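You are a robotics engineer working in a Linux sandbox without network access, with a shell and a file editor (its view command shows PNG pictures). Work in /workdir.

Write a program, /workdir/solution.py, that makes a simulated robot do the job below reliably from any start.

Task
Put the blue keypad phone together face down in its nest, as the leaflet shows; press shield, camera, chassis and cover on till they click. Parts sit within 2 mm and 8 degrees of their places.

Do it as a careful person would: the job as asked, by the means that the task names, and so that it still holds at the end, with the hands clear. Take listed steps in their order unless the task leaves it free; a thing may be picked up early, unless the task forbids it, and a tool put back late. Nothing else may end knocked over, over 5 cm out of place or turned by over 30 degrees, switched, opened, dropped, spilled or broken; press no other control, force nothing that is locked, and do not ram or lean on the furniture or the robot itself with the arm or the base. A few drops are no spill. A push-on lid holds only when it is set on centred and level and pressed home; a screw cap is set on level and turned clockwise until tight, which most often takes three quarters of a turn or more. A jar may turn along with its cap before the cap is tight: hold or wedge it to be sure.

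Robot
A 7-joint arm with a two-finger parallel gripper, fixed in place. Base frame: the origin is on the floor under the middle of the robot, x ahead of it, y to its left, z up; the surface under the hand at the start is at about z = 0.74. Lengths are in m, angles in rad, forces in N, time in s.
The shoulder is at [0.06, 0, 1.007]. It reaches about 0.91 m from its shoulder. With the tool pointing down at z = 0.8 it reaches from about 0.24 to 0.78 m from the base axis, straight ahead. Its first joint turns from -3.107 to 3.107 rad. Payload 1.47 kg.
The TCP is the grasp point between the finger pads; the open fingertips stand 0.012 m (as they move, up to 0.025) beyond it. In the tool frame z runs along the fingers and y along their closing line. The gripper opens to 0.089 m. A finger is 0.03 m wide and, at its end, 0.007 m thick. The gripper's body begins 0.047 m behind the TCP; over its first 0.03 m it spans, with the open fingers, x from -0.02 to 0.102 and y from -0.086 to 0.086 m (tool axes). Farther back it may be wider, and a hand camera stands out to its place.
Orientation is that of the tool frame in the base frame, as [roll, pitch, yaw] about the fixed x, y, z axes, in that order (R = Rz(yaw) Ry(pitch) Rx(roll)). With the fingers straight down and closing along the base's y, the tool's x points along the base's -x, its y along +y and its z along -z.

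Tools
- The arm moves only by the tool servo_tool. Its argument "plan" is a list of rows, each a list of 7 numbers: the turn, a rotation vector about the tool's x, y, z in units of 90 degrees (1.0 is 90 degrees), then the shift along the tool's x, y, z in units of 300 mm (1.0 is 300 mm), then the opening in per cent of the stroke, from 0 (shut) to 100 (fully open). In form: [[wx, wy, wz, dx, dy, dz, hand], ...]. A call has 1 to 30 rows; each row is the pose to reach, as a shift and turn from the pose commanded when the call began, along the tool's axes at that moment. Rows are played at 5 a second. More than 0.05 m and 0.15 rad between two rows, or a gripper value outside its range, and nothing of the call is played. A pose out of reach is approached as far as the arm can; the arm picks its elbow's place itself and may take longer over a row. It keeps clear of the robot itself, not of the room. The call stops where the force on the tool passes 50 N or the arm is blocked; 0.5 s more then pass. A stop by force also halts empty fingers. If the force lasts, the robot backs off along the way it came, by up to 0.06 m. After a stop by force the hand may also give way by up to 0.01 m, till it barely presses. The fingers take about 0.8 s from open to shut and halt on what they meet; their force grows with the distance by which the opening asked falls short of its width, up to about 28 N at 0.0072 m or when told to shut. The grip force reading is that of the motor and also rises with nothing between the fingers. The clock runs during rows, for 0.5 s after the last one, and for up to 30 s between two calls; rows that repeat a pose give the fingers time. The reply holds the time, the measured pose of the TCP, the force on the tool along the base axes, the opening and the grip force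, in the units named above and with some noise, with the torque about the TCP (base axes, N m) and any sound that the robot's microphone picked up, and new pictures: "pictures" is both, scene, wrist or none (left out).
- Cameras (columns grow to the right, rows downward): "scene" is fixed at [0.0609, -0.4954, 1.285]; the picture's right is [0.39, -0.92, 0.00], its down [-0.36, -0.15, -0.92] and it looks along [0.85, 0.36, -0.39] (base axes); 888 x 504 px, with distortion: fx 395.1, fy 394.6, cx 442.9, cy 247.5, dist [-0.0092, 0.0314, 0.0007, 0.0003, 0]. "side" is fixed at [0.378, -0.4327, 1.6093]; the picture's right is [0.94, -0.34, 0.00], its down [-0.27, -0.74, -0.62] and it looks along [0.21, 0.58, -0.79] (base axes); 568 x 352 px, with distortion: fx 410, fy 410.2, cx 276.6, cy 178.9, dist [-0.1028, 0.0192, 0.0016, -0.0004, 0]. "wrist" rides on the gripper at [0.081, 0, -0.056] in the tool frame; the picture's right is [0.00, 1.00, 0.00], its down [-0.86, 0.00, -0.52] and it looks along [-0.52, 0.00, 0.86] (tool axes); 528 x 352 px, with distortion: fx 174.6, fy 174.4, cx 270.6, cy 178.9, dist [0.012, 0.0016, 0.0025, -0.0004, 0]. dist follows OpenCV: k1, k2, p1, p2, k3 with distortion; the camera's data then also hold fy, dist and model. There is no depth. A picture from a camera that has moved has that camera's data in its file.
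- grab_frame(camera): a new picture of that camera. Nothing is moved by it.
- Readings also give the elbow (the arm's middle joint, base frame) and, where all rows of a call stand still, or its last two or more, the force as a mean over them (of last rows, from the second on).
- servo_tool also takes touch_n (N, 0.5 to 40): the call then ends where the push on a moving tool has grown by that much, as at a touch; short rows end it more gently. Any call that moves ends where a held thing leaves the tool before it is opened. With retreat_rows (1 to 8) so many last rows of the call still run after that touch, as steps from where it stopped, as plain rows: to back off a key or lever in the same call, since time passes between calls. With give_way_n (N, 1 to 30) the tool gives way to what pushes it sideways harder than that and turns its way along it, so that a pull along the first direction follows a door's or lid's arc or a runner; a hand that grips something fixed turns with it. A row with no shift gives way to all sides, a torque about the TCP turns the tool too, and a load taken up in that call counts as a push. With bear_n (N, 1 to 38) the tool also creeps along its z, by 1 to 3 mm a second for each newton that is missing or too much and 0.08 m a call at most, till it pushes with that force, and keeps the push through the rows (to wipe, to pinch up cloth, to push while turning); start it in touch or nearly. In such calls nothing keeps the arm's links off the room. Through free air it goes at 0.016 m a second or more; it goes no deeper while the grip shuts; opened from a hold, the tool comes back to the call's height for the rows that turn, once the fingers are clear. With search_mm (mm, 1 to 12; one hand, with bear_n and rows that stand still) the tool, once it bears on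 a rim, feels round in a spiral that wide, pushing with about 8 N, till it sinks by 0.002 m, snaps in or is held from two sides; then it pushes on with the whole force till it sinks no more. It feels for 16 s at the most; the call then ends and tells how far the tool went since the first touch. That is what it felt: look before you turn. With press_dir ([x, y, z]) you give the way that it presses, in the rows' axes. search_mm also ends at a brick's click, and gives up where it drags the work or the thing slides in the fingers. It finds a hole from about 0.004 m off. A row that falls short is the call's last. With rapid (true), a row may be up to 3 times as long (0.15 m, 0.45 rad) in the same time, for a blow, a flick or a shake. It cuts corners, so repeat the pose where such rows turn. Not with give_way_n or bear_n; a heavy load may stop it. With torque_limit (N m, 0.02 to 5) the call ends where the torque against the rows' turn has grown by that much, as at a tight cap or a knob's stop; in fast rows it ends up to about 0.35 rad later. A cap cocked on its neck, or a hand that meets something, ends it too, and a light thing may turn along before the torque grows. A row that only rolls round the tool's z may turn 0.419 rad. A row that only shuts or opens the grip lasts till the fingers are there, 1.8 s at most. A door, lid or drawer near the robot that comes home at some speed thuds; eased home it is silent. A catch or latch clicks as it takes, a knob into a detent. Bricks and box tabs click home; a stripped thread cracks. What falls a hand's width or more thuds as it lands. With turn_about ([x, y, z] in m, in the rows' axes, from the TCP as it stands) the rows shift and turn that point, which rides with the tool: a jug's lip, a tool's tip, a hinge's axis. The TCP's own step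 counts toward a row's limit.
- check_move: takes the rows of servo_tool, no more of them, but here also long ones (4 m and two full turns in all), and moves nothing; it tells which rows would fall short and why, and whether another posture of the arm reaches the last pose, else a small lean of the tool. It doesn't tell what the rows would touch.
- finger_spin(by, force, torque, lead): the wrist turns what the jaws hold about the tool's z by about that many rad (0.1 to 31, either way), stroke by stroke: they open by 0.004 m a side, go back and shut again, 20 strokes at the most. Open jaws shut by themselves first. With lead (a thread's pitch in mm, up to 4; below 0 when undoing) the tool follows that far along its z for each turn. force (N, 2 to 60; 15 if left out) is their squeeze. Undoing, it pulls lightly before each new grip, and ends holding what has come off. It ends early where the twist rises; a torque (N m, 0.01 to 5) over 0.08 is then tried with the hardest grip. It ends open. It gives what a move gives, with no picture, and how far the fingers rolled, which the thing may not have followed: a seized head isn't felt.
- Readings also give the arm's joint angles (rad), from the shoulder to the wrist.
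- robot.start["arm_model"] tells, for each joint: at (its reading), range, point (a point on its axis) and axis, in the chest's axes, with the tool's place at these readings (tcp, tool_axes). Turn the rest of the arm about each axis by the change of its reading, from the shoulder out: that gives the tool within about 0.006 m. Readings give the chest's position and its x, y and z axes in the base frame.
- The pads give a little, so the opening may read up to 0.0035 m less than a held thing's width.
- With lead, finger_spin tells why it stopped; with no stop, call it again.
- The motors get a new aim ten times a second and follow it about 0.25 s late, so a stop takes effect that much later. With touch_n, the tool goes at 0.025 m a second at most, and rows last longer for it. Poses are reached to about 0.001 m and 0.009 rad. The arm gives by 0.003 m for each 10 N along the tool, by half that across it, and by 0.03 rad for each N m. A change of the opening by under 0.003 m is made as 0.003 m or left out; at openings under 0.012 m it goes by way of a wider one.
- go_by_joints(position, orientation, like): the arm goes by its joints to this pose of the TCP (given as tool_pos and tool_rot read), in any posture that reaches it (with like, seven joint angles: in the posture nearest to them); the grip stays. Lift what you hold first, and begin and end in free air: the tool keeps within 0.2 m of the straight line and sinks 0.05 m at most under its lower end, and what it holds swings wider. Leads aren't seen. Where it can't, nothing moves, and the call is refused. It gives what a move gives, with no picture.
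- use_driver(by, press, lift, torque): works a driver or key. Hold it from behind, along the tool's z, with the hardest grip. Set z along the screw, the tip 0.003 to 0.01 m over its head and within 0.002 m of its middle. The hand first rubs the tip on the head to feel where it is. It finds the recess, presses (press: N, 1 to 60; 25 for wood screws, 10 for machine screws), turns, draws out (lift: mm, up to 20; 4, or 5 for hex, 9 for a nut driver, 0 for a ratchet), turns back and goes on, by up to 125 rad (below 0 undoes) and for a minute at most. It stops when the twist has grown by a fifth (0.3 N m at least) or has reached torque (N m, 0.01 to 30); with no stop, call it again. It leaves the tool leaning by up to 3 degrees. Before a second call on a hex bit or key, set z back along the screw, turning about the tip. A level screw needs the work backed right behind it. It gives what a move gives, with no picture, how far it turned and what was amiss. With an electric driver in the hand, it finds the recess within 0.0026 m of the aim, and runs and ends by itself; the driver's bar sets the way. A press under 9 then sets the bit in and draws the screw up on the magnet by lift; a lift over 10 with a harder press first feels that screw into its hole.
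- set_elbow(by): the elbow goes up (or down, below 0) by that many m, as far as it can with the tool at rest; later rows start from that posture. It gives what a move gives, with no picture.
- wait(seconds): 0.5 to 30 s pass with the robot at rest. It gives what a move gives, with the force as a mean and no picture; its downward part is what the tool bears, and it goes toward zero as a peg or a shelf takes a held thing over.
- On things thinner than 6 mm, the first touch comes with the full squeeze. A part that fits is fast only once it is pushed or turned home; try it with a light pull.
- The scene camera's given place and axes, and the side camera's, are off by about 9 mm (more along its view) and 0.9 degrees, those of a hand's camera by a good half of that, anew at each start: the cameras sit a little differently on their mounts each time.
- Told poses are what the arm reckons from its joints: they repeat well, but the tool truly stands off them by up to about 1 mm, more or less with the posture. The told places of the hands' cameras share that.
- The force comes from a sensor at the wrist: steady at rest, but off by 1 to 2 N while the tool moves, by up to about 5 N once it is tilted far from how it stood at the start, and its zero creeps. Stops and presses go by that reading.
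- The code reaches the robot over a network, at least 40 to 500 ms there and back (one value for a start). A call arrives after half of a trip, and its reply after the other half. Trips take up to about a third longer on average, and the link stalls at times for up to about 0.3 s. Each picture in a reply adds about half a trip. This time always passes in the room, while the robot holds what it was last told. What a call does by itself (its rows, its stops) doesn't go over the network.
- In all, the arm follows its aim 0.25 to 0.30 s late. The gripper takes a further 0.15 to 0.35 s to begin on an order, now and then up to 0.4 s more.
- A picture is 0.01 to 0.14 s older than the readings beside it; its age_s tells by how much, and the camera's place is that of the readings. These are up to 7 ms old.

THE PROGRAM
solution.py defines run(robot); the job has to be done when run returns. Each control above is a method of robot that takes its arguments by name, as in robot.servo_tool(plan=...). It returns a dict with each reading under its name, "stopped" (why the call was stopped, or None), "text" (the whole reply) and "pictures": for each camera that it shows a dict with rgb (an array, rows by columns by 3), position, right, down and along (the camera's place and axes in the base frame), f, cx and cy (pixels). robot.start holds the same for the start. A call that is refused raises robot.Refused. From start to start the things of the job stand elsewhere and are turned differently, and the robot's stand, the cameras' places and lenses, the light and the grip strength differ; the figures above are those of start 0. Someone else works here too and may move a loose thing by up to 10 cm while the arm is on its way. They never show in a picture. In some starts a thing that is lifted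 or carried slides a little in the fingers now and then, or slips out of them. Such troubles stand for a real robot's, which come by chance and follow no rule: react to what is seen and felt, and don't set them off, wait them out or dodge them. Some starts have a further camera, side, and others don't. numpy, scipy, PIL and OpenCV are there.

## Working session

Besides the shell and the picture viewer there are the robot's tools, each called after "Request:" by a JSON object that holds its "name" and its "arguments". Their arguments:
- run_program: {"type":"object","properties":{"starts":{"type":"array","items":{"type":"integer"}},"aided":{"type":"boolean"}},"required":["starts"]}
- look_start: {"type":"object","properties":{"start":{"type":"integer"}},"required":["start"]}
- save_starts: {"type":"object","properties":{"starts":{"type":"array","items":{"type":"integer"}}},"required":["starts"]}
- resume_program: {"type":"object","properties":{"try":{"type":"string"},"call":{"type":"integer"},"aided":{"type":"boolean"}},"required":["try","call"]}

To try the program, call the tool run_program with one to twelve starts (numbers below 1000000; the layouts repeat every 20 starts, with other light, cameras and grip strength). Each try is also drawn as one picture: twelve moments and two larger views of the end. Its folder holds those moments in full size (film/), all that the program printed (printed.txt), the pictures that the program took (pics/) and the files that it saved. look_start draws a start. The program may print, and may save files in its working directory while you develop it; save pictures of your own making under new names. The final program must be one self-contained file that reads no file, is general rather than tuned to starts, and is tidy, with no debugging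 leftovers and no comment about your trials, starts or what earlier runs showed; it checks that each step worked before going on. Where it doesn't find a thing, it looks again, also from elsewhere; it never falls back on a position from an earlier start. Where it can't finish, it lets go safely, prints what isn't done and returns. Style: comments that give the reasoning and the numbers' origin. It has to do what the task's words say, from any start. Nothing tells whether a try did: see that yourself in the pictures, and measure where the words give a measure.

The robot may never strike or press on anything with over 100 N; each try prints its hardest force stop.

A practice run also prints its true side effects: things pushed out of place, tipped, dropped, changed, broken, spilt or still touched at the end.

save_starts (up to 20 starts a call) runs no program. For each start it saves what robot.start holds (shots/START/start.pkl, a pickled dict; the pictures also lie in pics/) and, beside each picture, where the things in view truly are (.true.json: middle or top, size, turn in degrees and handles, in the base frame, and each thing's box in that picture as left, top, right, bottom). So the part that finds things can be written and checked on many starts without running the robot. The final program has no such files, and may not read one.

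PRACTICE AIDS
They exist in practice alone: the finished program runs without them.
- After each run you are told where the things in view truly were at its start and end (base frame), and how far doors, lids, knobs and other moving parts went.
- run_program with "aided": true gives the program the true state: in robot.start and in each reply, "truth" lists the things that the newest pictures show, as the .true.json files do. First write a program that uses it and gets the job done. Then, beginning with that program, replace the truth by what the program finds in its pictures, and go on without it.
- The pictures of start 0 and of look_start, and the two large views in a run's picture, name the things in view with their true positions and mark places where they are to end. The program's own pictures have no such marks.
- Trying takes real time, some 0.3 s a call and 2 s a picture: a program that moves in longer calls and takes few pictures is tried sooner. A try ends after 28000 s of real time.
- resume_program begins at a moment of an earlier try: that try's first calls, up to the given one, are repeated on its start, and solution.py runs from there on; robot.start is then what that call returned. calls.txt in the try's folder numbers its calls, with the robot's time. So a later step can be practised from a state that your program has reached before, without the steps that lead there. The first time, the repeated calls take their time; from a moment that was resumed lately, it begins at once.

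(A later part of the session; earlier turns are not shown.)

```bash
cd /workdir && cat src/c_parts.py src/d_vision.py; cat build.py z_dev.py
```

```text
# The makers' sizes and prints, in mm, measured in rectified close-ups. A part's frame sits in the
# middle of its underside, y toward the phone's top end. Colours are as seen in white light.
MAT, TABLE = (125, 125, 125), (75, 105, 125)
BLACK, RED, GOLD, STEEL = (45, 45, 45), (175, 60, 50), (190, 160, 105), (165, 165, 150)
BLUE, GREEN, CREAM, WHITE = (65, 95, 145), (50, 95, 65), (190, 185, 165), (205, 205, 195)
BLUISH = (-0.3, -0.7, 1.0)      # a mix of the three that is about 0 for all but the blue parts
CORNERS = [(1, 1), (-1, 1), (-1, -1), (1, -1)]


def fence(w, h, x, y):
    """The low wall that rings a seat on the board."""
    return prism(rect(w + 1.4, h + 1.4, x, y), 1, 2.3, (52, 55, 52), (32, 32, 32), [rect(w, h, x, y)])


def corner_walls(w, h, y, length, thick, z0, z1, top, side):
    """Eight short walls at the corners of a seat of w by h."""
    walls = [(length, thick, (w - length) / 2, (h + thick) / 2),
             (thick, length, (w + thick) / 2, (h - length) / 2)]
    return [prism(rect(a, b, i * dx, y + j * dy), z0, z1, top, side)
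            for i, j in CORNERS for a, b, dx, dy in walls]


def key_mat(length, rows, colour, arrow_y):
    return [prism(rect(42, length, r=2), 2.8, 4, colour), flat(arrow(4, 4, -6.2, arrow_y), 4, RED),
            *[flat(disc(3.2, x, y), 4, (55, 55, 55)) for x in (-12.5, 0, 12.5) for y in rows]]


NEST = [prism(rect(95.3, 167.4), -13.5, -8.6, (130, 135, 135), (70, 75, 75)),
        flat(arrow(18, 12, 0, 69.3), -8.6, RED),
        *[flat(disc(6.8, 39.9 * i, 76 * j), -6.6, STEEL) for i, j in CORNERS],
        prism(rect(63.7, 129.6), -8.6, -0.3, CREAM, (130, 125, 110)),
        *corner_walls(55.8, 121.7, 0, 22.5, 3.5, -0.3, 3.6, (191, 186, 166), (130, 125, 110))]

SHELL_INSIDE = rect(49.2, 115.4, r=5.8)
KEY_HOLES = [rect(38.6, 12.5, 0, -5.5, 1), rect(38.6, 36.3, 0, -33, 1)]
DECK, WELL = rect(51.1, 117.7, r=7.2), rect(36, 52.6, 0, -9.2)
WINDOWS = [rect(28.3, 19.1, 0, -9.6), rect(13.2, 5.8, 0, 10.8)]
DRAWINGS = {
    'shell': [prism(rect(54, 120, r=8), 0, 2.8, BLUE, (66, 95, 145), [SHELL_INSIDE]),
              prism(rect(50.6, 116.6, r=6.5), 2.8, 5.8, BLUE, (66, 95, 145), [SHELL_INSIDE]),
              prism(SHELL_INSIDE, 0, 1.2, (55, 55, 55), None, KEY_HOLES),
              *[flat(hole, 0.2, (105, 105, 100)) for hole in KEY_HOLES],
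              flat(rect(38.4, 38.3, 0, 25, 0.7), 1.2, (135, 150, 148)),
              flat(rect(11.8, 3.8, 0, 51.3), 1.2, (125, 120, 108))],
    'menu pad': key_mat(15, [0], (115, 170, 115), 1.7),
    'number pad': key_mat(39, [-14.55, -4.85, 4.85, 14.55], WHITE, 14.5),
    'earpiece': [prism(rect(16, 7), 0, 3, BLACK), flat(rect(6.3, 4.2, r=0.7), 3, (145, 145, 135)),
                 flat(rect(2.1, 2.8, -5.5), 3, GOLD), flat(rect(2.1, 2.8, 5.5), 3, GOLD)],
    'screen': [prism(rect(41, 41), 0, 3, (190, 190, 180)), flat(arrow(6.4, 6, 0, 12), 3, RED),
               flat(rect(20, 11, 0, -14.4), 3, (200, 140, 50))],
    'board': [prism(rect(48, 113.6, r=5.5), 0, 1, GREEN),
              fence(11.5, 11.5, -15.1, 47.3), fence(10.5, 10.5, 0, 47.3),
              fence(11.5, 9.5, 15.1, 47.3), fence(23.4, 16.5, 0, -46.3),
              flat(rect(28.6, 14.6, 0, 27.2), 1, (45, 78, 55)), flat(rect(23, 16, 0, -46.3), 1, (45, 78, 55)),
              flat(rect(8.1, 8.1, 0, 47.3), 1, BLACK), flat(rect(9.3, 9.3, -6.7, 27.3), 1, BLACK),
              flat(rect(8, 6.9, 6.4, 27.3), 1, BLACK), flat(rect(25, 14.7, 0, -9), 1, BLACK),
              *[flat(rect(2.4, 3.4, x, y), 1, GOLD) for x in (-5.5, -0.8, 3.95) for y in (-6.2, -11.85)],
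              prism(rect(11.2, 3.8, 0, 11.1), 1, 2.5, BLACK),
              *[flat(rect(2, 3.2, x, 11.1), 2.5, GOLD) for x in (-3.45, 0, 3.45)],
              *corner_walls(31.4, 17.4, 27.2, 5, 0.6, 1, 2.3, STEEL, STEEL),
              *corner_walls(26.5, 16.6, -9, 5, 0.6, 1, 2.6, STEEL, STEEL)],
    'camera': [prism(rect(9, 9), 0, 5, (58, 56, 58), (30, 30, 30)), flat(disc(6.4), 5, (60, 60, 68)),
               flat(disc(3.1), 5, (75, 85, 115))],
    'shield': [prism(rect(30, 16), 0, 3, STEEL),
               *[flat(disc(1.3, x, y), 3, BLACK) for x in (-8.9, 0, 8.9) for y in (-3.9, 3.9)]],
    'motor': [prism(disc(10), 0, 4, (150, 148, 135)), flat(disc(7.6), 4, RED)],
    'torch': [prism(rect(10, 8), 0, 5, WHITE), flat(disc(5), 5, (165, 165, 150)),
              flat(disc(3), 5, (205, 185, 75))],
    'SIM': [prism(rect(25, 15), 0, 1, (225, 190, 50)), flat(rect(11, 4.4), 1, (150, 125, 35)),
            flat(np.array([[8.4, -7.2], [12.2, -7.2], [12.2, -3.4]]), 1, BLACK)],
    'speaker': [prism(rect(22, 15), 0, 4, BLACK), flat(rect(18.4, 11.3, r=5), 4, STEEL),
                flat(rect(14.8, 7.7, r=3.6), 4, (190, 125, 65))],
    'chassis': [prism(rect(53.7, 120, r=8), 0, 5.9, (150, 150, 145), (150, 150, 145), [DECK]),
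                prism(DECK, 4.6, 7.5, (60, 60, 60), (60, 60, 60), [WELL]),
                prism(WELL, 3.8, 4.6, (50, 50, 50), None, WINDOWS),
                flat(WELL, 0.1, (70, 70, 70)),
                flat(rect(29.4, 11.6, 0, 26.2), 7.5, (230, 230, 215)),
                flat(rect(22, 6.5, 0, 26.2), 7.5, (165, 165, 155)),
                flat(rect(6.7, 6.7, 0, 47), 7.5, (25, 25, 25)),
                flat(rect(6.7, 5.8, 15.1, 47), 7.5, (25, 25, 25))],
    'battery': [prism(rect(34, 50), 0, 5, (195, 195, 188), (110, 110, 110)),
                flat(rect(33.4, 9.9, 0, 19.85), 5, (62, 112, 102)),
                *[flat(rect(2.4, 4.5, x, 21.6), 5, GOLD) for x in (-3.7, 0, 3.7)],
                flat(rect(20.6, 4.7, 0, -17.7), 5, (115, 115, 110))],
    'cover': [prism(rect(53.8, 119.8, r=8.3), 1, 6, (58, 90, 145)),
              flat(rect(27.5, 12.5, 6.45, 46.9, 1.2), 6, (38, 38, 36)),
              flat(disc(6.4, 0, 46.9), 6, (58, 65, 82)), flat(disc(5.5, 14.8, 46.9), 6, (225, 218, 165)),
              *[flat(rect(17, 1.2, 0, y), 6, (70, 75, 90)) for y in (-43.4, -45.8, -48.2)]],
}

# ---------------------------------------------------------------------------------------------
# Seeing: draw a thing into a picture, and move it till drawing and picture agree
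# ---------------------------------------------------------------------------------------------

FINE = 4            # drawings are made this much finer than the picture, then averaged down
LENS_BLUR = 0.7     # px; how soft an edge is in the hand camera's pictures

# How far a fit may stray from its first guess (mm and rad, along the thing's own axes).
NUDGED = (1, 1, 1e-3, 1e-4, 1e-4, 0.01)     # has at most been jogged
FLAT = (10, 10, 0.01, 1e-4, 1e-4, 0.3)      # lies level at a known height
LEVEL = (10, 10, 10, 1e-4, 1e-4, 0.3)       # lies level
FREE = (10, 10, 10, 0.2, 0.2, 0.3)

Fit = namedtuple('Fit', 'pose score seen info')


class View:
    """A picture, freed of lens distortion, with the camera's pose and the pixels it can trust."""

    def __init__(self, picture):
        self.K = np.array([[picture['f'], 0, picture['cx']],
                           [0, picture.get('fy', picture['f']), picture['cy']], [0, 0, 1.0]])
        h, w = picture['rgb'].shape[:2]
        u, v = cv2.initUndistortRectifyMap(self.K, np.array(picture.get('dist', [0.0] * 5), float),
                                           None, self.K, (w, h), cv2.CV_32FC1)
        self.rgb = cv2.remap(picture['rgb'].astype(np.float32), u, v, cv2.INTER_CUBIC,
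                             borderMode=cv2.BORDER_REPLICATE)
        self.clear = ((u > 1) & (u < w - 2) & (v > 1) & (v < h - 2)).astype(np.uint8)
        axes = np.array([picture['right'], picture['down'], picture['along']], float).T
        self.told = pose(*(1000 * np.array(picture['position'], float)))
        self.told[:3, :3] = Rotation.from_matrix(axes).as_matrix()
        self.camera = self.told
        self.hue = None         # if set, only this mix of red, green and blue is looked at

    def project(self, T, points):
        """Pixels of points given in the frame T; what is behind the lens lands far outside."""
        q = apply(inv(self.camera) @ T, points)
        return (q[:, :2] / np.maximum(q[:, 2:], 5.0)) * self.K.diagonal()[:2] + self.K[:2, 2]

    def hide(self, T, corners):
        """Distrust the pixels that a convex body covers."""
        hull = cv2.convexHull(np.round(self.project(T, corners) * 16).astype(np.int32))
        cv2.fillConvexPoly(self.clear, hull, 0, shift=4)

    def plan(self, T, size, scale):
        """The picture as a map of the plane z = 0 of T, `scale` mm a pixel, and its valid part."""
        w, h = (int(round(s / scale)) for s in size)
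        to_plane = np.array([[scale, 0, -scale * (w - 1) / 2], [0, -scale, scale * (h - 1) / 2],
                             [0, 0, 0], [0, 0, 1]])
        H = self.K @ (inv(self.camera) @ T)[:3] @ to_plane
        flags = cv2.INTER_LINEAR | cv2.WARP_INVERSE_MAP
        ahead = H[2, 0] * np.arange(w) + H[2, 1] * np.arange(h)[:, None] + H[2, 2] > 0
        valid = cv2.warpPerspective(self.clear * 255, H, (w, h), flags=flags) > 250
        return cv2.warpPerspective(self.rgb, H, (w, h), flags=flags), valid & ahead


def draw(view, things, box):
    """Paints things [(solids, pose)] from the bottom up into the pixel box (u0, v0, u1, v1).

    Gives a fine image of face numbers, and for each number (thing's index, colour, height).
    Going up slab by slab hides what is hidden, as the camera is above all of them.
    """
    u0, v0, u1, v1 = box
    image = np.zeros(((v1 - v0) * FINE, (u1 - u0) * FINE), np.uint8)
    faces = {None: 0}
    eyes = [apply(inv(T), view.camera[:3, 3])[:2] for _, T in things]

    def pixels(T, outline, z):
        uv = view.project(T, np.c_[outline, np.full(len(outline), z)])
        return np.round(((uv - (u0, v0) + 0.5) * FINE - 0.5) * 16).astype(np.int32)

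    def number(*face):
        return faces.setdefault(face, len(faces))

    solids = [(i, T, s) for i, (group, T) in enumerate(things) for s in group]
    levels = sorted({round(T[2, 3] + z, 1) for _, T, s in solids for z in (s.z0, s.z1)})
    for below, level in zip([-np.inf] + levels, levels):
        tops = []
        for i, T, s in solids:
            foot, head = round(T[2, 3] + s.z0, 1), round(T[2, 3] + s.z1, 1)
            if foot <= below and level <= head:
                za, zb = s.z0 + below - foot, s.z1 + level - head
                for o, side in zip(s.outlines, s.sides):
                    edge, sight = np.roll(o, -1, 0) - o, eyes[i] - o
                    facing = edge[:, 1] * sight[:, 0] > edge[:, 0] * sight[:, 1]
                    a, b = pixels(T, o, za), pixels(T, o, zb)
                    n = number(i, side, (s.z0 + s.z1) / 2)
                    for quad in np.stack([a, np.roll(a, -1, 0), np.roll(b, -1, 0), b], 1)[facing]:
                        cv2.fillConvexPoly(image, quad, n, shift=4)
            if head == level:
                tops.append(([pixels(T, o, s.z1) for o in s.outlines], number(i, s.top, s.z1)))
        for outlines, n in tops:
            cv2.fillPoly(image, outlines, n, shift=4)
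    return image, list(faces)[1:]


def blur(image, sigma):
    return cv2.GaussianBlur(image, (0, 0), sigma).reshape(image.shape)


def corners_of(solids):
    return np.vstack([np.c_[s.outlines[0], np.full(len(s.outlines[0]), z)]
                      for s in solids for z in (s.z0, s.z1)])


def compare(view, solids, T, ground, others, sigma):
    """Compares a picture with the drawing of a thing before the colour `ground`, among `others`.

    Light and colour cast are unknown, so each face's colour is fitted, and only edges are compared
    (a band-pass at `sigma` px), which leaves out soft shadows. Gives the normal equations for a
    better pose, the edges' correlation under the drawing's own colours, and the share in view.
    """
    corners = corners_of(solids)
    uv = view.project(T, corners)
    size, margin = view.clear.shape[::-1], int(3 * sigma + 5)
    u0, v0 = np.clip(uv.min(0) - margin, 0, size).astype(int)
    u1, v1 = np.clip(uv.max(0) + margin, 0, size).astype(int)
    unseen = np.zeros((6, 6)), np.zeros(6), 0.0, 0.0
    if min(u1 - u0, v1 - v0) < 2 * margin:
        return unseen
    fine, faces = draw(view, [(solids, T), *others], (u0, v0, u1, v1))

    def share(numbers):
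        table = np.zeros(256, np.uint8)
        table[numbers] = 255
        small = cv2.resize(cv2.LUT(fine, table), (u1 - u0, v1 - v0), interpolation=cv2.INTER_AREA)
        return small.astype(np.float32) / 255

    paints = {ground: [0]}
    for n, (_, colour, _) in enumerate(faces, 1):
        paints.setdefault(colour, []).append(n)
    own = share([n for n, face in enumerate(faces, 1) if face[0] == 0]) > 0
    clear = view.clear[v0:v1, u0:u1].astype(np.float32)
    reach = 2 * int(1.5 * sigma + 2) + 1
    near = (cv2.dilate(own.astype(np.uint8), np.ones((reach, reach))) > 0) & (clear > 0)
    if near.sum() < 40:
        return unseen
    weights = [blur(clear, s)[..., None] + 1e-4 for s in (sigma, 2 * sigma + 1.5)]

    def edges(image):
        image = image * clear[..., None]
        return blur(image, sigma) / weights[0] - blur(image, 2 * sigma + 1.5) / weights[1]

    picture = view.rgb[v0:v1, u0:u1]
    shares = blur(np.dstack([share(numbers) for numbers in paints.values()]), LENS_BLUR)
    drawn = np.array(list(paints), np.float32)
    light = picture[near].mean(0) / (shares[near] @ drawn).mean(0)
    drawn *= light
    if view.hue is not None:
        mix = np.outer(view.hue / light, np.ones(3)).astype(np.float32)
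        picture, drawn = picture @ mix, drawn @ mix
    basis = edges(shares)
    A, b = basis[near], edges(picture)[near]
    expected = A @ drawn
    # Far from the right pose, free colours could fit by swapping light and dark, so the coarse
    # steps keep close to the drawing's own.
    stiff = np.diag(0.1 / sigma + max(sigma - 1, 0) * np.square(A).sum(0))
    colours = drawn + np.linalg.solve(A.T @ A + stiff, A.T @ (b - expected))
    model = basis @ colours.astype(np.float32)
    error = b - model[near]

    # How each pixel's point on the thing moves in the picture with each of the six freedoms.
    heights = np.full(256, -99, np.float32)
    heights[1:len(faces) + 1] = [z if i == 0 else -99 for i, _, z in faces]
    height = heights[fine[FINE // 2::FINE, FINE // 2::FINE]]
    height = np.maximum(cv2.dilate(height, np.ones((3, 3))), corners[:, 2].min())[near]
    v, u = np.nonzero(near)
    rays = np.c_[u + u0, v + v0, np.ones(len(u))] @ inv(view.K).T
    eye = inv(T) @ view.camera
    depth = (height - eye[2, 3]) / (rays @ eye[2, :3])
    points = apply(eye, rays * depth[:, None])
    du, dv = (np.gradient(model, axis=k)[near] * view.K[1 - k, 1 - k] for k in (1, 0))
    slope = np.stack([du, dv, -du * rays[:, :1] - dv * rays[:, 1:2]], -1) @ eye[:3, :3].T
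    slope /= -depth[:, None, None]
    J = np.concatenate([slope, np.cross(points[:, None], slope)], -1).reshape(-1, 6)

    # Large errors are edges that the drawing lacks, and count less. Neighbouring pixels and the
    # three colours share their errors, about ten to one.
    miss = np.linalg.norm(error, axis=1)
    trust = np.repeat(1 / (1 + (miss / (4 * np.median(miss) + 1e-3)) ** 2), 3)
    trust /= 10 * np.mean(miss ** 2) + 1e-3
    score = (expected * b).sum() / np.sqrt((expected ** 2).sum() * (b ** 2).sum() + 1e-9)
    hull = cv2.convexHull((uv - (u0, v0)).astype(np.float32))
    inside = cv2.fillConvexPoly(np.zeros_like(clear), hull.astype(np.int32), 1)
    seen = min(1.0, (inside * clear).sum() / cv2.contourArea(hull))
    return J.T @ (J * trust[:, None]), J.T @ (trust * error.ravel()), float(score), float(seen)


def fit(views, solids, guess, ground, others=(), spread=FLAT, coarse=2.5):
    """Refines a pose in all views at once; makes good an error of about twice `coarse` px."""
    T, prior, corners = guess, np.diag(1 / np.square(spread)), corners_of(solids[:1])
    for sigma in [s for s in (7.0, 4.0, 2.5, 1.5) if s <= coarse] + [0.7]:
        for _ in range(6):
            H, g, scores, seen = zip(*(compare(view, solids, T, ground, others, sigma) for view in views))
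            step = twist(np.linalg.solve(sum(H) + prior, sum(g) + prior @ untwist(inv(T) @ guess)))
            T = T @ step
            if np.abs(apply(step, corners) - corners).max() < 0.05 * sigma ** 1.5:
                break
    return Fit(T, np.dot(scores, seen) / (sum(seen) + 1e-9), max(seen), sum(H))


def search(view, solids, ground, around, radius, turn=np.pi, count=3):
    """The likeliest poses of a thing within `radius` mm and `turn` rad of the pose `around`.

    The thing's plan is slid over the picture's plan, both in the logarithm of brightness: there
    light and colour cast drop out, and the contrast of an edge can be matched too.
    """
    corners = corners_of(solids)
    half, top = np.linalg.norm(corners[:, :2], axis=1).max(), max(s.z1 for s in solids)
    scale = max(half / 22, 0.7)
    n = int(half / scale) + 4
    side = 2 * (n + int(radius / scale)) + 1
    plan, valid = view.plan(around @ pose(z=top), (side * scale,) * 2, scale / 2)
    plan, valid = (cv2.resize(a.astype(np.float32), (side, side), interpolation=cv2.INTER_AREA)
                   for a in (plan, valid))
    if not valid.any():
        return []

    def edges(image, weight):
        image = np.log(np.maximum(image, 0) + 0.1 * image[weight > 0].mean()) * weight[..., None]
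        sharp, soft = (blur(image, s) / (blur(weight, s)[..., None] + 1e-4) for s in (1, 3))
        band = (sharp - soft) * weight[..., None]
        return band - 0.5 * band.mean(2, keepdims=True)     # shadows change brightness, not hue

    plan = edges(plan, valid)
    energy = np.square(plan).sum(2)
    found = []
    for yaw in np.linspace(-turn, turn, 2 * int(turn * half / scale / 3) + 1) if turn else [0.0]:
        image = np.full(((2 * n + 1) * FINE,) * 2 + (3,), ground, np.float32)
        for s in sorted(solids, key=lambda s: s.z1):
            outlines = [(o @ pose(yaw=yaw)[:2, :2].T * (1, -1) / scale + n + 0.5) * FINE - 0.5
                        for o in s.outlines]
            cv2.fillPoly(image, [np.round(16 * o).astype(np.int32) for o in outlines], s.top, shift=4)
        image = cv2.resize(image, (2 * n + 1,) * 2, interpolation=cv2.INTER_AREA)
        area = cv2.dilate((np.abs(image - ground).sum(2) > 1).astype(np.float32), np.ones((5, 5)))
        pattern = edges(image, np.ones_like(area)) * area[..., None]
        match = 2 * cv2.matchTemplate(plan, pattern, cv2.TM_CCORR) / (
            cv2.matchTemplate(energy, area, cv2.TM_CCORR) + np.square(pattern).sum())
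        for _ in range(count):
            _, best, _, (u, v) = cv2.minMaxLoc(match)
            cv2.circle(match, (u, v), n // 2, -1, -1)
            x, y = (np.array([u, v]) + n - side // 2) * (scale, -scale)
            found.append((best, x, y, yaw))
    chosen = []
    for best, x, y, yaw in sorted(found, reverse=True):
        if all(np.hypot(x - a, y - b) > half / 2 or abs(wrap(yaw - c)) > 0.6 for _, a, b, c in chosen):
            chosen.append((best, x, y, yaw))
    return [(best, around @ pose(x, y, 0, yaw)) for best, x, y, yaw in chosen[:count]]
import glob,sys,re
fs=sorted(glob.glob('/workdir/src/[a-y]_*.py'))
text='\n\n'.join(open(f).read().strip('\n')+'\n' for f in fs)
if sys.argv[1:]:
    text+=''.join('\n'+open('/workdir/'+a).read() for a in sys.argv[1:])
else:
    text=''.join(l for l in text.splitlines(True) if not re.match(r'\s*(log|show)\(',l))
open('/workdir/solution.py','w').write(text)
compile(text,'s','exec');print('built',len(text.splitlines()),'lines',sys.argv[1:])
import pickle,time
np.set_printoptions(linewidth=250,suppress=True,precision=2,legacy='1.25')
def fmt(a):
    if isinstance(a,np.ndarray) and a.shape==(4,4):
        return '[%.2f %.2f %.2f %.2f°]'%(*a[:3,3],np.degrees(yaw_of(a)))
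    if isinstance(a,(float,np.floating)): return '%.2f'%a
    if isinstance(a,tuple): return '('+' '.join(map(fmt,a))+')'
    return str(a)
NC=[0]
LOGF=open('log.txt','w')
def log(*a): print('#%d'%NC[0],*map(fmt,a),file=LOGF,flush=True)
def D(A,B): return untwist(inv(A)@B)*[1,1,1,57.3,57.3,57.3]
NAMES={'shell':'blue front shell','number pad':'white number pad','menu pad':'green menu pad','screen':'small screen module','earpiece':'black earpiece','board':'long green board','camera':'square camera','shield':'steel board shield','motor':'coin motor','torch':'white torch module','SIM':'yellow sim card','speaker':'ringer speaker','chassis':'rear chassis','battery':'small grey battery','cover':'blue battery cover'}
TRUTH={}
def truth(n):
    t=TRUTH.get(NAMES[n])
    return '' if t is None else 'TRUE %s yaw %s tilt %s z %s'%([round(1000*c) for c in t['centre'][:2]],t.get('yaw'),t.get('tilt'),[round(1000*c) for c in t.get('foot_top_z',[])])
def sounds(r):
    return [l for l in r['text'].split('\n') if not l.split(':')[0] in ('time','tool_pos','tool_rot','contact_force','moment','opening','grip_force','joint angles','elbow','chest position','chest axes','mean force','stops so far',"joints allow a turn about the tool's z of",'truth') and len(l)<300]
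def show(tag,views,things):
    ims=[]
    for v in views:
        uv=v.project(things[0][1],corners_of(things[0][0]));h,w=v.clear.shape
        u0,v0=np.clip(uv.min(0)-22,0,(w,h)).astype(int);u1,v1=np.clip(uv.max(0)+22,0,(w,h)).astype(int)
        if min(u1-u0,v1-v0)<8: continue
        fine,_=draw(v,things,(u0,v0,u1,v1))
        im=cv2.resize(v.rgb[v0:v1,u0:u1],None,fx=FINE,fy=FINE,interpolation=cv2.INTER_CUBIC)
        im=(255*np.clip(im/255*1.2,0,1)**0.65).astype(np.uint8)[:,:,::-1].copy()
        e=(fine!=np.roll(fine,1,0))|(fine!=np.roll(fine,1,1));im[e]=im[e]//2+np.array((127,0,127),np.uint8)
        c=cv2.resize(v.clear[v0:v1,u0:u1],None,fx=FINE,fy=FINE,interpolation=cv2.INTER_NEAREST);im[(c!=np.roll(c,1,0))|(c!=np.roll(c,1,1))]=(0,255,255)
        ims.append(im)
    for k,im in enumerate(ims): cv2.imwrite('ov_%03d_%s%d.jpg'%(NC[0],tag.replace(' ','-'),k),im,[1,92])
_read=Arm.read
def read(self,reply):
    _read(self,reply)
    if reply['stopped'] and 'as was asked' not in str(reply['stopped']): log('STOP',reply['stopped'])
Arm.read=read
VIEWS=[]
_look=Arm.look
def look(self,*a,**k):
    v=_look(self,*a,**k)
    VIEWS.append(dict(call=NC[0],pic={**LAST[0],'rgb':cv2.imencode('.png',LAST[0]['rgb'])[1]},tool=v.tool,X=self.mount_error,opening=self.opening,args=(a,k),mount=self.mount))
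    return v
Arm.look=look
LAST=[None]
JOB=[None];SEEN={};NOW=[None]
def monitor(ts):
    j=JOB[0]
    if j is None: return
    by={t['name']:t for t in ts}
    sh=TRUTH.get(NAMES['shell'])
    for n,full in NAMES.items():
        t=by.get(full)
        if t is None or n==NOW[0] and j.load: continue
        p=np.array(t['centre'])*1000
        if n in j.placed and n!='shell':
            if NAMES['shell'] not in by: continue
            p=apply(inv(pose(*(np.array(sh['centre'][:2])*1000),754,np.radians(sh['yaw']))),p);key=n+'*'
        else: key=n
        cur=np.r_[p,t.get('tilt',0)]
        if key in SEEN and np.abs(cur-SEEN[key]).max()>1.8 and n!=NOW[0]: log('  !! MOVED',key,SEEN[key],'->',cur);SEEN[key]=cur
        if key not in SEEN or n==NOW[0]: SEEN[key]=cur
class Spy:
    def __init__(s,r): s._r=r; s.start=r.start; s.Refused=r.Refused
    def __getattr__(s,n):
        f=getattr(s._r,n)
        def g(**k):
            NC[0]+=1; o=f(**k)
            if n=='grab_frame': LAST[0]=o['pictures'][k['camera']]
            if n!='grab_frame' and [l for l in sounds(o) if not l.startswith('stopped')]: log('   TEXT',[l for l in sounds(o) if not l.startswith('stopped')])
            for t in o.get('truth') or []: TRUTH[t['name']]=t
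            if n=='grab_frame': monitor(o.get('truth') or [])
            return o
        return g
_install=Assembly.install
STATES={}
def install(self,name):
    a=self.arm
    STATES[name]=dict(call=NC[0],job={k:pickle.loads(pickle.dumps(v)) for k,v in self.__dict__.items() if k!='arm'},arm={k:getattr(a,k) for k in ('aim','asked','mount','mount_error')})
    log('#### INSTALL',name,'t=%d cpu=%d'%(a.reply.get('time',0),time.process_time()),[l for l in a.reply['text'].split('\n') if l.startswith('joint angles')],D(a.aim,a.tool))
    JOB[0]=self;NOW[0]=name
    return _install(self,name)
Assembly.install=install
_run=run
def run(robot):
    try: _run(Spy(robot))
    finally: log('END',' '.join('%s%s'%(k,v.round().astype(int).tolist()) for k,v in SEEN.items() if k[-1]=='*').replace(' ',''));pickle.dump(VIEWS,open('views.pkl','wb'));pickle.dump(STATES,open('states.pkl','wb'))
```

```bash
cd /workdir && ls; ls -d */047* runs/* 2>/dev/null | tail -12; cat st.py | head -30
```

```text
X012.npy
X14.npy
b2.py
bias.py
build.py
cmp.py
dev.py
dev2.py
dp.py
dr.py
e1.py
e2.py
ed.py
first.py
geo.py
lib0.py
mont.py
nests.pkl
o3.txt
old_vision.py
pics
r1.py
r2.py
r3.py
r4.py
refine.py
runs
shots
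sl.py
sm.sh
solution.py
src
src_v1
src_v2
src_v3
src_v4
src_v5
src_v6
src_v7
st.py
start0
survey.py
survey2.py
t1.py
t10.py
t11.py
t12.py
t13.py
t14.py
t15.py
t16.py
t17.py
t18.py
t19.py
t2.py
t20.py
t21.py
t3.py
t4.py
t5.py
t6.py
t7.py
t8.py
t9.py
v
x_cfg.py
x_deep.py
x_depth.py
x_drop.py
x_exp.py
x_jolt.py
x_jolt2.py
x_land.py
x_null.py
x_peek.py
x_probe.py
x_rub.py
x_skim.py
z_dev.py
z_names.py
runs/047_start114
runs/047_start114
runs/047_start115
runs/047_start115
runs/047_start116
runs/047_start116
runs/047_start117
runs/047_start117
runs/047_start118
runs/047_start118
runs/047_start119
runs/047_start119
import re,sys,glob,numpy as np
from collections import defaultdict
A=defaultdict(lambda:defaultdict(list))
for d in sorted(sum([glob.glob(f'runs/{a}*') for a in sys.argv[1:]],[])):
    name=None;ev=[];mx=0
    for l in open(d+'/log.txt'):
        m=re.search(r'INSTALL (.*) t=',l)
        if m: name=m.group(1)
        m=re.search(r'spot (.*?) (\d\.\d\d) .* next (\S+)',l)
        if m: A[m.group(1)]['spot'].append(float(m.group(2)));A[m.group(1)]['next'].append(float(m.group(3)))
        m=re.search(r'== (.*?) (\d\S*) ',l)
        if m: A[name]['close'].append(float(m.group(2)))
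        m=re.search(r'located (\S+) (\S+)',l)
        if m: A[name]['slant'].append(float(m.group(2)))
        m=re.search(r'RESULT (\S+) \[.*?\] (\S+)',l)
        if m: A[name]['seat'].append(float(m.group(1)));A[name]['off'].append(float(m.group(2)))
        m=re.search(r'PAT (\S+) (\S+)',l)
        if m: A[name]['pat'].append(float(m.group(1))-float(m.group(2)))
        m=re.search(r'whole (\S+)',l)
        if m: A[name]['whole'].append(float(m.group(1)))
        m=re.search(r'press (\d+) ',l)
        if m: F=int(m.group(1))
        if 'CLICK' in l: A[name]['F'].append(F)
        m=re.search(r'(before release).*TRUE \[(-?\d+), (-?\d+)\] yaw (\S+) tilt (\S+) z \[(\d+), (\d+)\] \[(\S+) (\S+) (\S+) (\S+)°',l)
        if m:
            x,y,yaw,tilt,z0,z1,X,Y,Z,W=map(float,m.groups()[1:])
            if max(abs(x-X),abs(y-Y),abs(z0-Z))>2: ev.append('SLIDE %s (%.0f %.0f %.0f t%d)'%(name,x-X,y-Y,z0-Z,tilt))
        if ('!!' in l and 'MOVED' not in l) or 'STOP' in l or 'hover False' in l or 'CLICK False' in l or ('MOVED' in l and '*' not in l): ev.append('%s:%s'%(name,' '.join(l.split())[:60]))
    print(d[5:],*ev,sep=' | ')
for n,a in A.items():
```

```bash
cd /workdir && for s in 110 111 112; do echo == $s; awk '/INSTALL menu pad/{p=1} /INSTALL board/{p=0} p' runs/047_start$s/log.txt | grep -v "TEXT\|edge\|carrier\|in grip\|located\|gripped\| grip \|score" | cut -c1-190; done
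```

```text
== 110
#68 #### INSTALL menu pad t=155 cpu=48 ['joint angles: [0.274, 0.728, -0.447, 1.616, 0.382, 0.885, 1.264]'] [ 0.  0.  0. -0. -0. -0.]
#70   whole 0.63 0.32 [ 0.   -0.2   0.39] in nest [ 0.53 -0.01 -0.31]
#72 == menu pad 0.70 [532.90 -190.65 752.32 -100.10°] TRUE [533, -191] yaw -100.0 tilt 0 z [753, 757]
#85   hover [-0.19  0.18 10.16  0.05] [-0.1  0.   0. ]
#85   before release [632.89 -52.53 763.48 -90.00°] 42.00 10.50
#90   whole 0.68 0.32 [-0.31  0.12 -0.15] in nest [ 0.22  0.11 -0.46]
#90   RESULT 0.93 [-0.38  0.07  0.05] 0.39 TRUE [633, -53] yaw -90.0 tilt 0 z [754, 758]
#95   PAT -0.24 -0.12 [-0.7  0.   2.1]
#96 #### INSTALL number pad t=204 cpu=49 ['joint angles: [0.304, 0.628, -0.452, 1.775, 0.36, 0.82, 1.251]'] [ 0.  0.  0.  0. -0. -0.]
#98   whole 0.71 0.28 [ 0.12 -0.31  0.06] in nest [ 0.34 -0.2  -0.4 ]
#100 == number pad 0.90 [668.30 -286.02 752.33 -100.13°] TRUE [668, -287] yaw -100.0 tilt 0 z [753, 757]
#115   hover [-0.16  0.19 10.45  0.1 ] [0.1 0.2 0.1]
#115   before release [605.13 -52.17 763.77 -89.89°] 42.00 10.50
#120   whole 0.82 0.28 [0.21 0.16 0.31] in nest [ 0.55 -0.04 -0.09]
#120   RESULT 0.97 [-0.6 -0.2 -0.3] 0.70 TRUE [606, -53] yaw -90.0 tilt 0 z [754, 758]
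#125   PAT -0.16 -0.23 [-0.8  0.1  2.3]
#128   whole 0.82 0.29 [-0.3  -0.04  0.06] in nest [ 0.25 -0.08 -0.03]
#128   RESULT 0.97 [-0.41 -0.15 -0.04] 0.42 TRUE [606, -53] yaw -90.0 tilt 0 z [754, 758]
#128 #### INSTALL earpiece t=262 cpu=51 ['joint angles: [0.127, 0.283, -0.244, 2.21, 0.112, 0.651, -0.204]'] [-1.3   0.39  0.18 -0.09  0.52 -0.1 ]
#130   whole 0.81 1.00 [ 0.29  0.01 -0.24] in nest [ 0.54 -0.07 -0.27]
#132 == earpiece 0.88 [605.29 -200.67 752.32 -100.05°] TRUE [606, -201] yaw -100.0 tilt 0 z [753, 756]
#150   hover [-0.05  0.    5.97 -0.04] [-0.2 -0.1 -0.2]
#150   before release [689.79 -52.94 760.51 -90.40°] 16.00 17.90
#155   whole 0.80 1.00 [ 0.13 -0.03  0.02] in nest [ 0.68 -0.1  -0.25]
#155   RESULT 0.89 [0.03 0.66 0.51] 0.73 TRUE [691, -54] yaw -90.0 tilt 0 z [755, 758]
#160   PAT -0.59 -0.19 [-0.2  0.   2. ]
#163   whole 0.81 1.00 [-0.12  0.09 -0.05] in nest [ 0.56 -0.01 -0.3 ]
#163   RESULT 0.89 [-0.02  0.38  0.05] 0.38 TRUE [691, -54] yaw -90.0 tilt 0 z [755, 758]
#163 #### INSTALL screen t=322 cpu=52 ['joint angles: [0.115, 0.442, -0.229, 1.963, 0.141, 0.745, -0.194]'] [ 0.33 -0.17 -0.14 -0.09  0.3   0.09]
#165   whole 0.85 0.93 [0.09 0.07 0.05] in nest [ 0.65  0.06 -0.26]
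#167 == screen 0.88 [681.28 -212.21 752.31 -100.08°] TRUE [682, -213] yaw -100.0 tilt 0 z [753, 756]
#181   hover [ 0.08 -0.1   8.97  0.11] [ 0.1  0.  -0.4]
#181   before release [663.90 -53.01 763.48 -89.77°] 41.20 17.60
#186   whole 0.87 0.93 [ 0.29 -0.1  -0.04] in nest [ 0.94 -0.04 -0.3 ]
#186   RESULT 0.96 [-1.02  1.45  0.13] 1.50 TRUE [664, -53] yaw -90.0 tilt 0 z [755, 758]
#191   PAT -0.51 -0.23 [-0.3  0.   2. ]
#191   !! rub [-2.28 -1.58  0.  ] -0.13
#195   whole 0.86 0.91 [-0.19 -0.11 -0.13] in nest [ 0.75 -0.15 -0.43]
#195   RESULT 0.96 [-0.3  -0.1   0.41] 0.45 TRUE [663, -54] yaw -90.0 tilt 0 z [755, 758]
#200   PAT -0.38 -0.23 [-0.4 -0.1  1.7]
#201 ## recheck menu pad
#203   whole 0.89 0.33 [ 0.05 -0.26  0.22] in nest [ 0.8  -0.41 -0.21]
#203   RESULT 0.94 [-0.41  1.6  -0.45] 1.77 TRUE [633, -53] yaw -90.0 tilt 0 z [754, 758]
#203   !! recheck failed menu pad
#203 #### INSTALL menu pad t=395 cpu=55 ['joint angles: [0.154, 0.304, -0.269, 2.178, 0.136, 0.675, -0.202]'] [ 0.65 -0.18 -0.52  0.32  0.02  0.14]
#205 == menu pad 0.62 [633.17 -52.26 753.32 -90.02°] TRUE [633, -53] yaw -90.0 tilt 0 z [754, 758]
#207   whole 0.90 0.33 [-0.14  0.05 -0.01] in nest [ 0.65 -0.36 -0.22]
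#207   RESULT 0.92 [-0.44  1.26 -0.7 ] 1.51 TRUE [633, -53] yaw -90.0 tilt 0 z [754, 758]
#212   PAT -0.22 -0.24 [-0.4  0.2  1.8]
#213   !! skim 1.41 [-1. -0.  0.]
#217    skimmed [-0.2  0.  -0.3] [ 0.36  0.54  0.07 -0.  ]
#220   whole 0.87 0.31 [ 0.17  0.16 -0.  ] in nest [ 0.82 -0.21 -0.22]
#220   RESULT 0.81 [-0.41  0.97 -0.23] 1.06 TRUE [633, -53] yaw -90.0 tilt 0 z [754, 758]
#225   PAT -0.09 -0.24 [-0.5  0.1  2.2]
#228   whole 0.74 0.32 [-0.24 -0.01 -0.01] in nest [ 0.58 -0.22 -0.23]
#228   RESULT 0.65 [ -3.31 -13.57  13.14] 18.54 TRUE [633, -53] yaw -90.0 tilt 0 z [754, 758]
#228 ## recheck number pad
#230   whole 0.68 0.29 [ 0.12 -0.25 -0.1 ] in nest [ 0.7  -0.46 -0.33]
#230   RESULT 0.91 [-0.38 -0.17  0.25] 0.46 TRUE [605, -53] yaw -90.0 tilt 0 z [754, 758]
#230 ## recheck earpiece
#232   whole 0.79 1.00 [ 0.14  0.18 -0.12] in nest [ 0.84 -0.28 -0.46]
#232   RESULT 0.82 [-1.1   0.51  0.02] 1.10 TRUE [690, -54] yaw -90.0 tilt 0 z [755, 758]
== 111
#69 #### INSTALL menu pad t=160 cpu=47 ['joint angles: [0.311, 0.737, -0.496, 1.62, 0.422, 0.888, 1.227]'] [ 0.  0.  0.  0. -0. -0.]
#71   whole 0.65 0.34 [ 0.05 -0.09  0.16] in nest [ 0.54  0.18 -0.14]
#73 == menu pad 0.68 [496.69 -167.10 752.03 -86.87°] TRUE [497, -166] yaw -87.0 tilt 0 z [753, 757]
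#87   hover [ 0.23 -0.01 10.66  0.03] [ 0.2  0.5 -0.2]
#87   before release [633.39 -54.31 763.68 -90.11°] 41.80 7.90
#92   whole 0.73 0.35 [ 0.05 -0.17 -0.13] in nest [ 0.59  0.01 -0.26]
#92   RESULT 0.93 [0.16 0.08 0.64] 0.32 TRUE [634, -53] yaw -89.0 tilt 0 z [754, 758]
#97   PAT 0.12 0.00 [-0.5  0.5  2.3]
#98 #### INSTALL number pad t=210 cpu=48 ['joint angles: [0.361, 0.651, -0.529, 1.768, 0.426, 0.84, 1.194]'] [-0. -0.  0. -0.  0.  0.]
#100   whole 0.72 0.30 [ 0.03 -0.02  0.08] in nest [ 0.62 -0.01 -0.18]
#102 == number pad 0.89 [650.36 -228.47 752.04 -86.84°] TRUE [651, -228] yaw -87.0 tilt 0 z [753, 757]
#118   hover [-0.23  0.11 11.31 -0.08] [ 0.   0.3 -0.2]
#118   before release [605.17 -54.17 764.34 -90.40°] 41.80 8.10
#123   whole 0.86 0.31 [0.06 0.35 0.17] in nest [ 0.68  0.34 -0.01]
#123   RESULT 0.96 [-0.38 -0.64 -0.88] 0.97 TRUE [606, -53] yaw -90.0 tilt 0 z [754, 758]
#130   PAT 0.05 0.00 [-0.4  0.4  2.6]
#133   whole 0.85 0.30 [-0.04 -0.13  0.21] in nest [0.64 0.21 0.2 ]
#133   RESULT 0.97 [-0.37 -0.6  -0.88] 0.92 TRUE [606, -53] yaw -90.0 tilt 0 z [754, 758]
#133 #### INSTALL earpiece t=272 cpu=50 ['joint angles: [0.216, 0.278, -0.335, 2.225, 0.145, 0.656, -0.222]'] [-0.25 -1.01 -0.12 -0.09  0.12  0.4 ]
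#135   whole 0.82 1.00 [ 0.15 -0.19 -0.3 ] in nest [ 0.79  0.03 -0.1 ]
#137 == earpiece 0.85 [569.34 -159.91 752.03 -87.07°] TRUE [570, -159] yaw -87.0 tilt 0 z [753, 756]
#147   hover [ 0.18  0.08  6.43 -0.02] [ 0.   0.3 -0.2]
#147   before release [690.02 -54.68 760.72 -90.23°] 16.10 18.30
#152   whole 0.81 1.00 [ 0.09  0.03 -0.01] in nest [ 0.88  0.05 -0.11]
#152   RESULT 0.89 [-0.12  1.1   3.32] 1.57 TRUE [692, -54] yaw -86.0 tilt 16 z [755, 760]
#157   PAT -0.08 0.02 [-0.6  0.1  1.9]
#157   !! rub [-2.1  -0.22  0.  ] -3.32
#161   whole 0.81 1.00 [-0.14 -0.39 -0.04] in nest [ 0.74 -0.33 -0.15]
#161   RESULT 0.90 [ 0.14  0.34 -1.32] 0.53 TRUE [690, -54] yaw -92.0 tilt 0 z [755, 758]
#166   PAT -0.52 0.02 [-0.5  0.7  2. ]
#167 #### INSTALL screen t=334 cpu=52 ['joint angles: [0.311, 0.826, -0.538, 1.477, 0.478, 0.974, 1.239]'] [-0. -0.  0.  0. -0. -0.]
#169   whole 0.83 0.95 [ 0.07  0.07 -0.  ] in nest [ 0.81 -0.27 -0.15]
#171 == screen 0.88 [646.18 -153.71 752.03 -86.77°] TRUE [647, -153] yaw -87.0 tilt 0 z [753, 756]
#183   hover [0.21 0.19 9.56 0.08] [0.  0.1 0. ]
#183   before release [663.27 -54.51 763.78 -90.11°] 41.20 17.70
#188   whole 0.86 0.94 [-0.19  0.07 -0.1 ] in nest [ 0.62 -0.19 -0.25]
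#188   RESULT 0.96 [-0.45  0.5   1.  ] 0.86 TRUE [664, -53] yaw -89.0 tilt 0 z [755, 758]
#193   PAT -0.30 0.00 [-0.2  0.   2. ]
#196   whole 0.86 0.95 [0.14 0.09 0.14] in nest [ 0.76 -0.1  -0.11]
#196   RESULT 0.95 [-0.48  0.7   0.87] 1.02 TRUE [664, -53] yaw -90.0 tilt 0 z [755, 758]
#196 ## recheck menu pad
#198   whole 0.89 0.35 [-0.16 -0.06  0.15] in nest [ 0.6  -0.16  0.04]
#198   RESULT 0.96 [ 0.16  1.47 -0.51] 1.65 TRUE [633, -53] yaw -90.0 tilt 0 z [754, 758]
#198   !! recheck failed menu pad
#198 #### INSTALL menu pad t=387 cpu=54 ['joint angles: [0.199, 0.288, -0.318, 2.208, 0.147, 0.663, -0.215]'] [ 0.47  0.1  -0.42  0.03  0.13  0.35]
#200 == menu pad 0.64 [633.16 -54.55 753.03 -90.35°] TRUE [633, -53] yaw -90.0 tilt 0 z [754, 758]
#202   whole 0.89 0.35 [0.24 0.08 0.02] in nest [ 0.84 -0.08  0.06]
#202   RESULT 0.94 [ 0.1   1.51 -0.6 ] 1.73 TRUE [633, -53] yaw -90.0 tilt 0 z [754, 758]
#208   PAT 0.02 0.00 [-0.5  0.2  2.4]
#209   !! skim 1.65 [-1. -0.  0.]
#214    skimmed [0.2 0.3 0. ] [ 0.26 -0.07 -0.33  0.  ]
#217   whole 0.88 0.32 [-0.19  0.2   0.01] in nest [0.64 0.11 0.07]
#217   RESULT 0.84 [ 0.18  1.26 -0.54] 1.46 TRUE [633, -53] yaw -90.0 tilt 0 z [754, 758]
#222   PAT 0.02 0.00 [-0.5  0.2  2.3]
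#225   whole 0.90 0.33 [-0.06  0.06  0.03] in nest [0.58 0.17 0.1 ]
#225   RESULT 0.94 [ 0.17  1.17 -0.64] 1.41 TRUE [633, -53] yaw -90.0 tilt 0 z [754, 758]
#225 ## recheck number pad
#227   whole 0.87 0.31 [ 0.01 -0.03 -0.08] in nest [0.6  0.14 0.02]
#227   RESULT 0.97 [-0.13  0.35 -0.89] 0.68 TRUE [606, -53] yaw -90.0 tilt 0 z [754, 758]
#227 ## recheck earpiece
#229   whole 0.86 1.00 [-0.03 -0.22 -0.18] in nest [ 0.56 -0.08 -0.15]
#229   RESULT 0.87 [-0.38 -0.09 -3.28] 0.59 TRUE [690, -54] yaw -92.0 tilt 0 z [755, 758]
== 112
#64 #### INSTALL menu pad t=160 cpu=47 ['joint angles: [1.058, 0.972, -0.113, 1.098, 0.105, 1.075, 1.731]'] [ 0. -0.  0.  0.  0. -0.]
#66   whole 0.68 0.38 [ 0.07 -0.48  0.13] in nest [ 0.07 -0.2  -0.16]
#68 == menu pad 0.81 [429.67 390.50 752.64 -62.56°] TRUE [430, 390] yaw -63.0 tilt 0 z [753, 757]
#78   hover [-0.13 -0.14 10.86 -0.01] [0.  0.3 0.1]
#78   before release [414.41 551.57 764.49 -45.20°] 41.90 8.60
#83   whole 0.71 0.37 [ 0.12 -0.13 -0.03] in nest [ 0.19 -0.32 -0.19]
#83   RESULT 0.92 [-1.41  0.05 -0.13] 1.42 TRUE [413, 553] yaw -45.0 tilt 2 z [754, 760]
#88   PAT 1.11 0.00 [-0.1  0.4  1.9]
#89   !! skim 1.41 [ 0.7  -0.71 -0.  ]
#97    skimmed [ 0.  -0.1  0.1] [ 0.27  0.22 -0.   -0.  ]
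#100   whole 0.71 0.36 [-0.32  0.01 -0.17] in nest [-0.13 -0.31 -0.36]
#100   RESULT 0.92 [ 0.13 -0.14  0.15] 0.20 TRUE [414, 552] yaw -45.0 tilt 0 z [754, 758]
#105   PAT -0.00 0.00 [-0.3 -0.3  2.4]
#106 #### INSTALL number pad t=244 cpu=48 ['joint angles: [1.07, 0.836, -0.099, 1.337, 0.087, 0.969, 1.745]'] [ 0. -0.  0. -0. -0. -0.]
#108   whole 0.72 0.33 [ 0.02  0.12 -0.08] in nest [-0.11 -0.2  -0.44]
#110 == number pad 0.91 [595.34 397.44 752.64 -62.46°] TRUE [595, 397] yaw -63.0 tilt 0 z [753, 757]
#123   hover [ 0.04  0.1  11.02  0.03] [ 0.   0.4 -0.1]
#123   before release [394.78 532.58 764.65 -45.31°] 41.90 8.90
#128   whole 0.81 0.33 [0.49 0.23 0.75] in nest [0.38 0.03 0.32]
#128   RESULT 0.95 [-0.39 -0.35 -0.84] 0.68 TRUE [395, 532] yaw -45.0 tilt 0 z [754, 758]
#133   PAT -0.02 0.00 [0.  0.1 2.3]
#134 #### INSTALL earpiece t=299 cpu=49 ['joint angles: [1.077, 0.737, -0.087, 1.508, 0.072, 0.894, 1.759]'] [-0.  0.  0.  0.  0. -0.]
#136   whole 0.83 1.00 [ 0.09 -0.23 -0.35] in nest [ 0.48 -0.2  -0.03]
#138 == earpiece 0.91 [493.23 426.78 752.64 -62.70°] TRUE [493, 427] yaw -63.0 tilt 0 z [753, 756]
#149   hover [ 0.15 -0.11  6.18  0.  ] [-0.1  0.2  0.1]
#149   before release [455.22 591.47 761.06 -44.91°] 16.00 18.20
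#154   whole 0.83 1.00 [-0.22 -0.02 -0.05] in nest [ 0.26 -0.22 -0.08]
#154   RESULT 0.90 [-0.19  0.79  0.41] 0.85 TRUE [455, 592] yaw -44.0 tilt 0 z [755, 758]
#159   PAT -0.41 -0.00 [0.1 0.3 1.9]
#162   whole 0.82 1.00 [ 0.11 -0.05  0.04] in nest [ 0.37 -0.27 -0.03]
#162   RESULT 0.90 [-0.12  0.32  1.07] 0.47 TRUE [455, 592] yaw -44.0 tilt 0 z [755, 758]
#162 #### INSTALL screen t=352 cpu=51 ['joint angles: [0.841, 0.672, 0.218, 1.578, -0.169, 0.918, 0.335]'] [ 0.1   0.41 -1.02  0.02 -0.51  0.  ]
#164   whole 0.84 0.97 [-0.06  0.09 -0.02] in nest [ 0.32 -0.17 -0.06]
#166 == screen 0.89 [560.55 463.94 752.64 -62.51°] TRUE [560, 464] yaw -63.0 tilt 0 z [753, 756]
#177   hover [0.17 0.19 9.64 0.01] [ 0.1  0.2 -0.2]
#177   before release [436.70 573.42 764.47 -45.08°] 41.20 18.90
#182   whole 0.86 0.97 [ 0.03 -0.15 -0.02] in nest [ 0.35 -0.32 -0.07]
#182   RESULT 0.93 [-0.51  1.28  0.08] 1.31 TRUE [436, 574] yaw -45.0 tilt 0 z [755, 758]
#187   PAT -0.15 -0.00 [0.1 0.4 2.1]
#187   !! rub [-0.95 -2.18  0.  ] -0.08
#191   whole 0.85 0.96 [ 0.16 -0.15 -0.1 ] in nest [ 0.51 -0.47 -0.17]
#191   RESULT 0.94 [-0.54  0.78  0.45] 0.94 TRUE [436, 573] yaw -45.0 tilt 0 z [755, 758]
#196   PAT -0.14 -0.00 [0.2 0.4 1.9]
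#199   whole 0.85 0.97 [-0.09 -0.07 -0.1 ] in nest [ 0.42 -0.54 -0.28]
#199   RESULT 0.95 [-0.66  0.7   0.65] 0.93 TRUE [436, 573] yaw -45.0 tilt 0 z [755, 758]
#199 ## recheck menu pad
#201   whole 0.89 0.37 [-0.04  0.28  0.18] in nest [ 0.38 -0.26 -0.1 ]
#201   RESULT 0.84 [-0.22  1.64 -0.03] 1.65 TRUE [415, 552] yaw -45.0 tilt 0 z [754, 758]
#201   !! recheck failed menu pad
#201 #### INSTALL menu pad t=427 cpu=54 ['joint angles: [0.834, 0.513, 0.23, 1.854, -0.164, 0.791, 0.377]'] [ 0.19 -0.36  0.09 -0.09  0.18  0.43]
#203 == menu pad 0.64 [414.95 552.01 753.64 -44.65°] TRUE [415, 552] yaw -45.0 tilt 0 z [754, 758]
#205   whole 0.88 0.37 [0.16 0.1  0.13] in nest [ 0.54 -0.16  0.03]
#205   RESULT 0.92 [-0.27  1.36 -0.11] 1.40 TRUE [415, 552] yaw -45.0 tilt 0 z [754, 758]
#211   PAT 0.04 -0.01 [-0.5 -0.5  2.2]
#212   !! skim 0.27 [ 0.71 -0.7  -0.  ]
#221    skimmed [ 0.   0.1 -0.1] [ 0.04 -0.43 -0.17  0.  ]
#224   whole 0.88 0.35 [-0.01  0.02 -0.04] in nest [ 0.53 -0.14 -0.01]
#224   RESULT 0.94 [-0.26  1.27 -0.4 ] 1.42 TRUE [415, 552] yaw -45.0 tilt 0 z [754, 758]
#229   PAT 0.04 -0.01 [-0.3  0.2  2. ]
#232   whole 0.88 0.36 [-0.2   0.09 -0.01] in nest [ 0.33 -0.05 -0.02]
#232   RESULT 0.92 [-0.29  1.09 -0.52] 1.28 TRUE [415, 552] yaw -45.0 tilt 0 z [754, 758]
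#232 ## recheck number pad
#234   whole 0.86 0.34 [ 0.26 -0.1  -0.13] in nest [ 0.59 -0.15 -0.15]
#234   RESULT 0.96 [-0.4   0.44 -0.85] 0.76 TRUE [395, 532] yaw -45.0 tilt 0 z [754, 758]
#234 ## recheck earpiece
#236   whole 0.85 1.00 [-0.1  -0.45 -0.17] in nest [ 0.48 -0.6  -0.32]
#236   RESULT 0.77 [-1.06  0.49  1.69] 1.17 TRUE [455, 592] yaw -44.0 tilt 0 z [755, 758]
```

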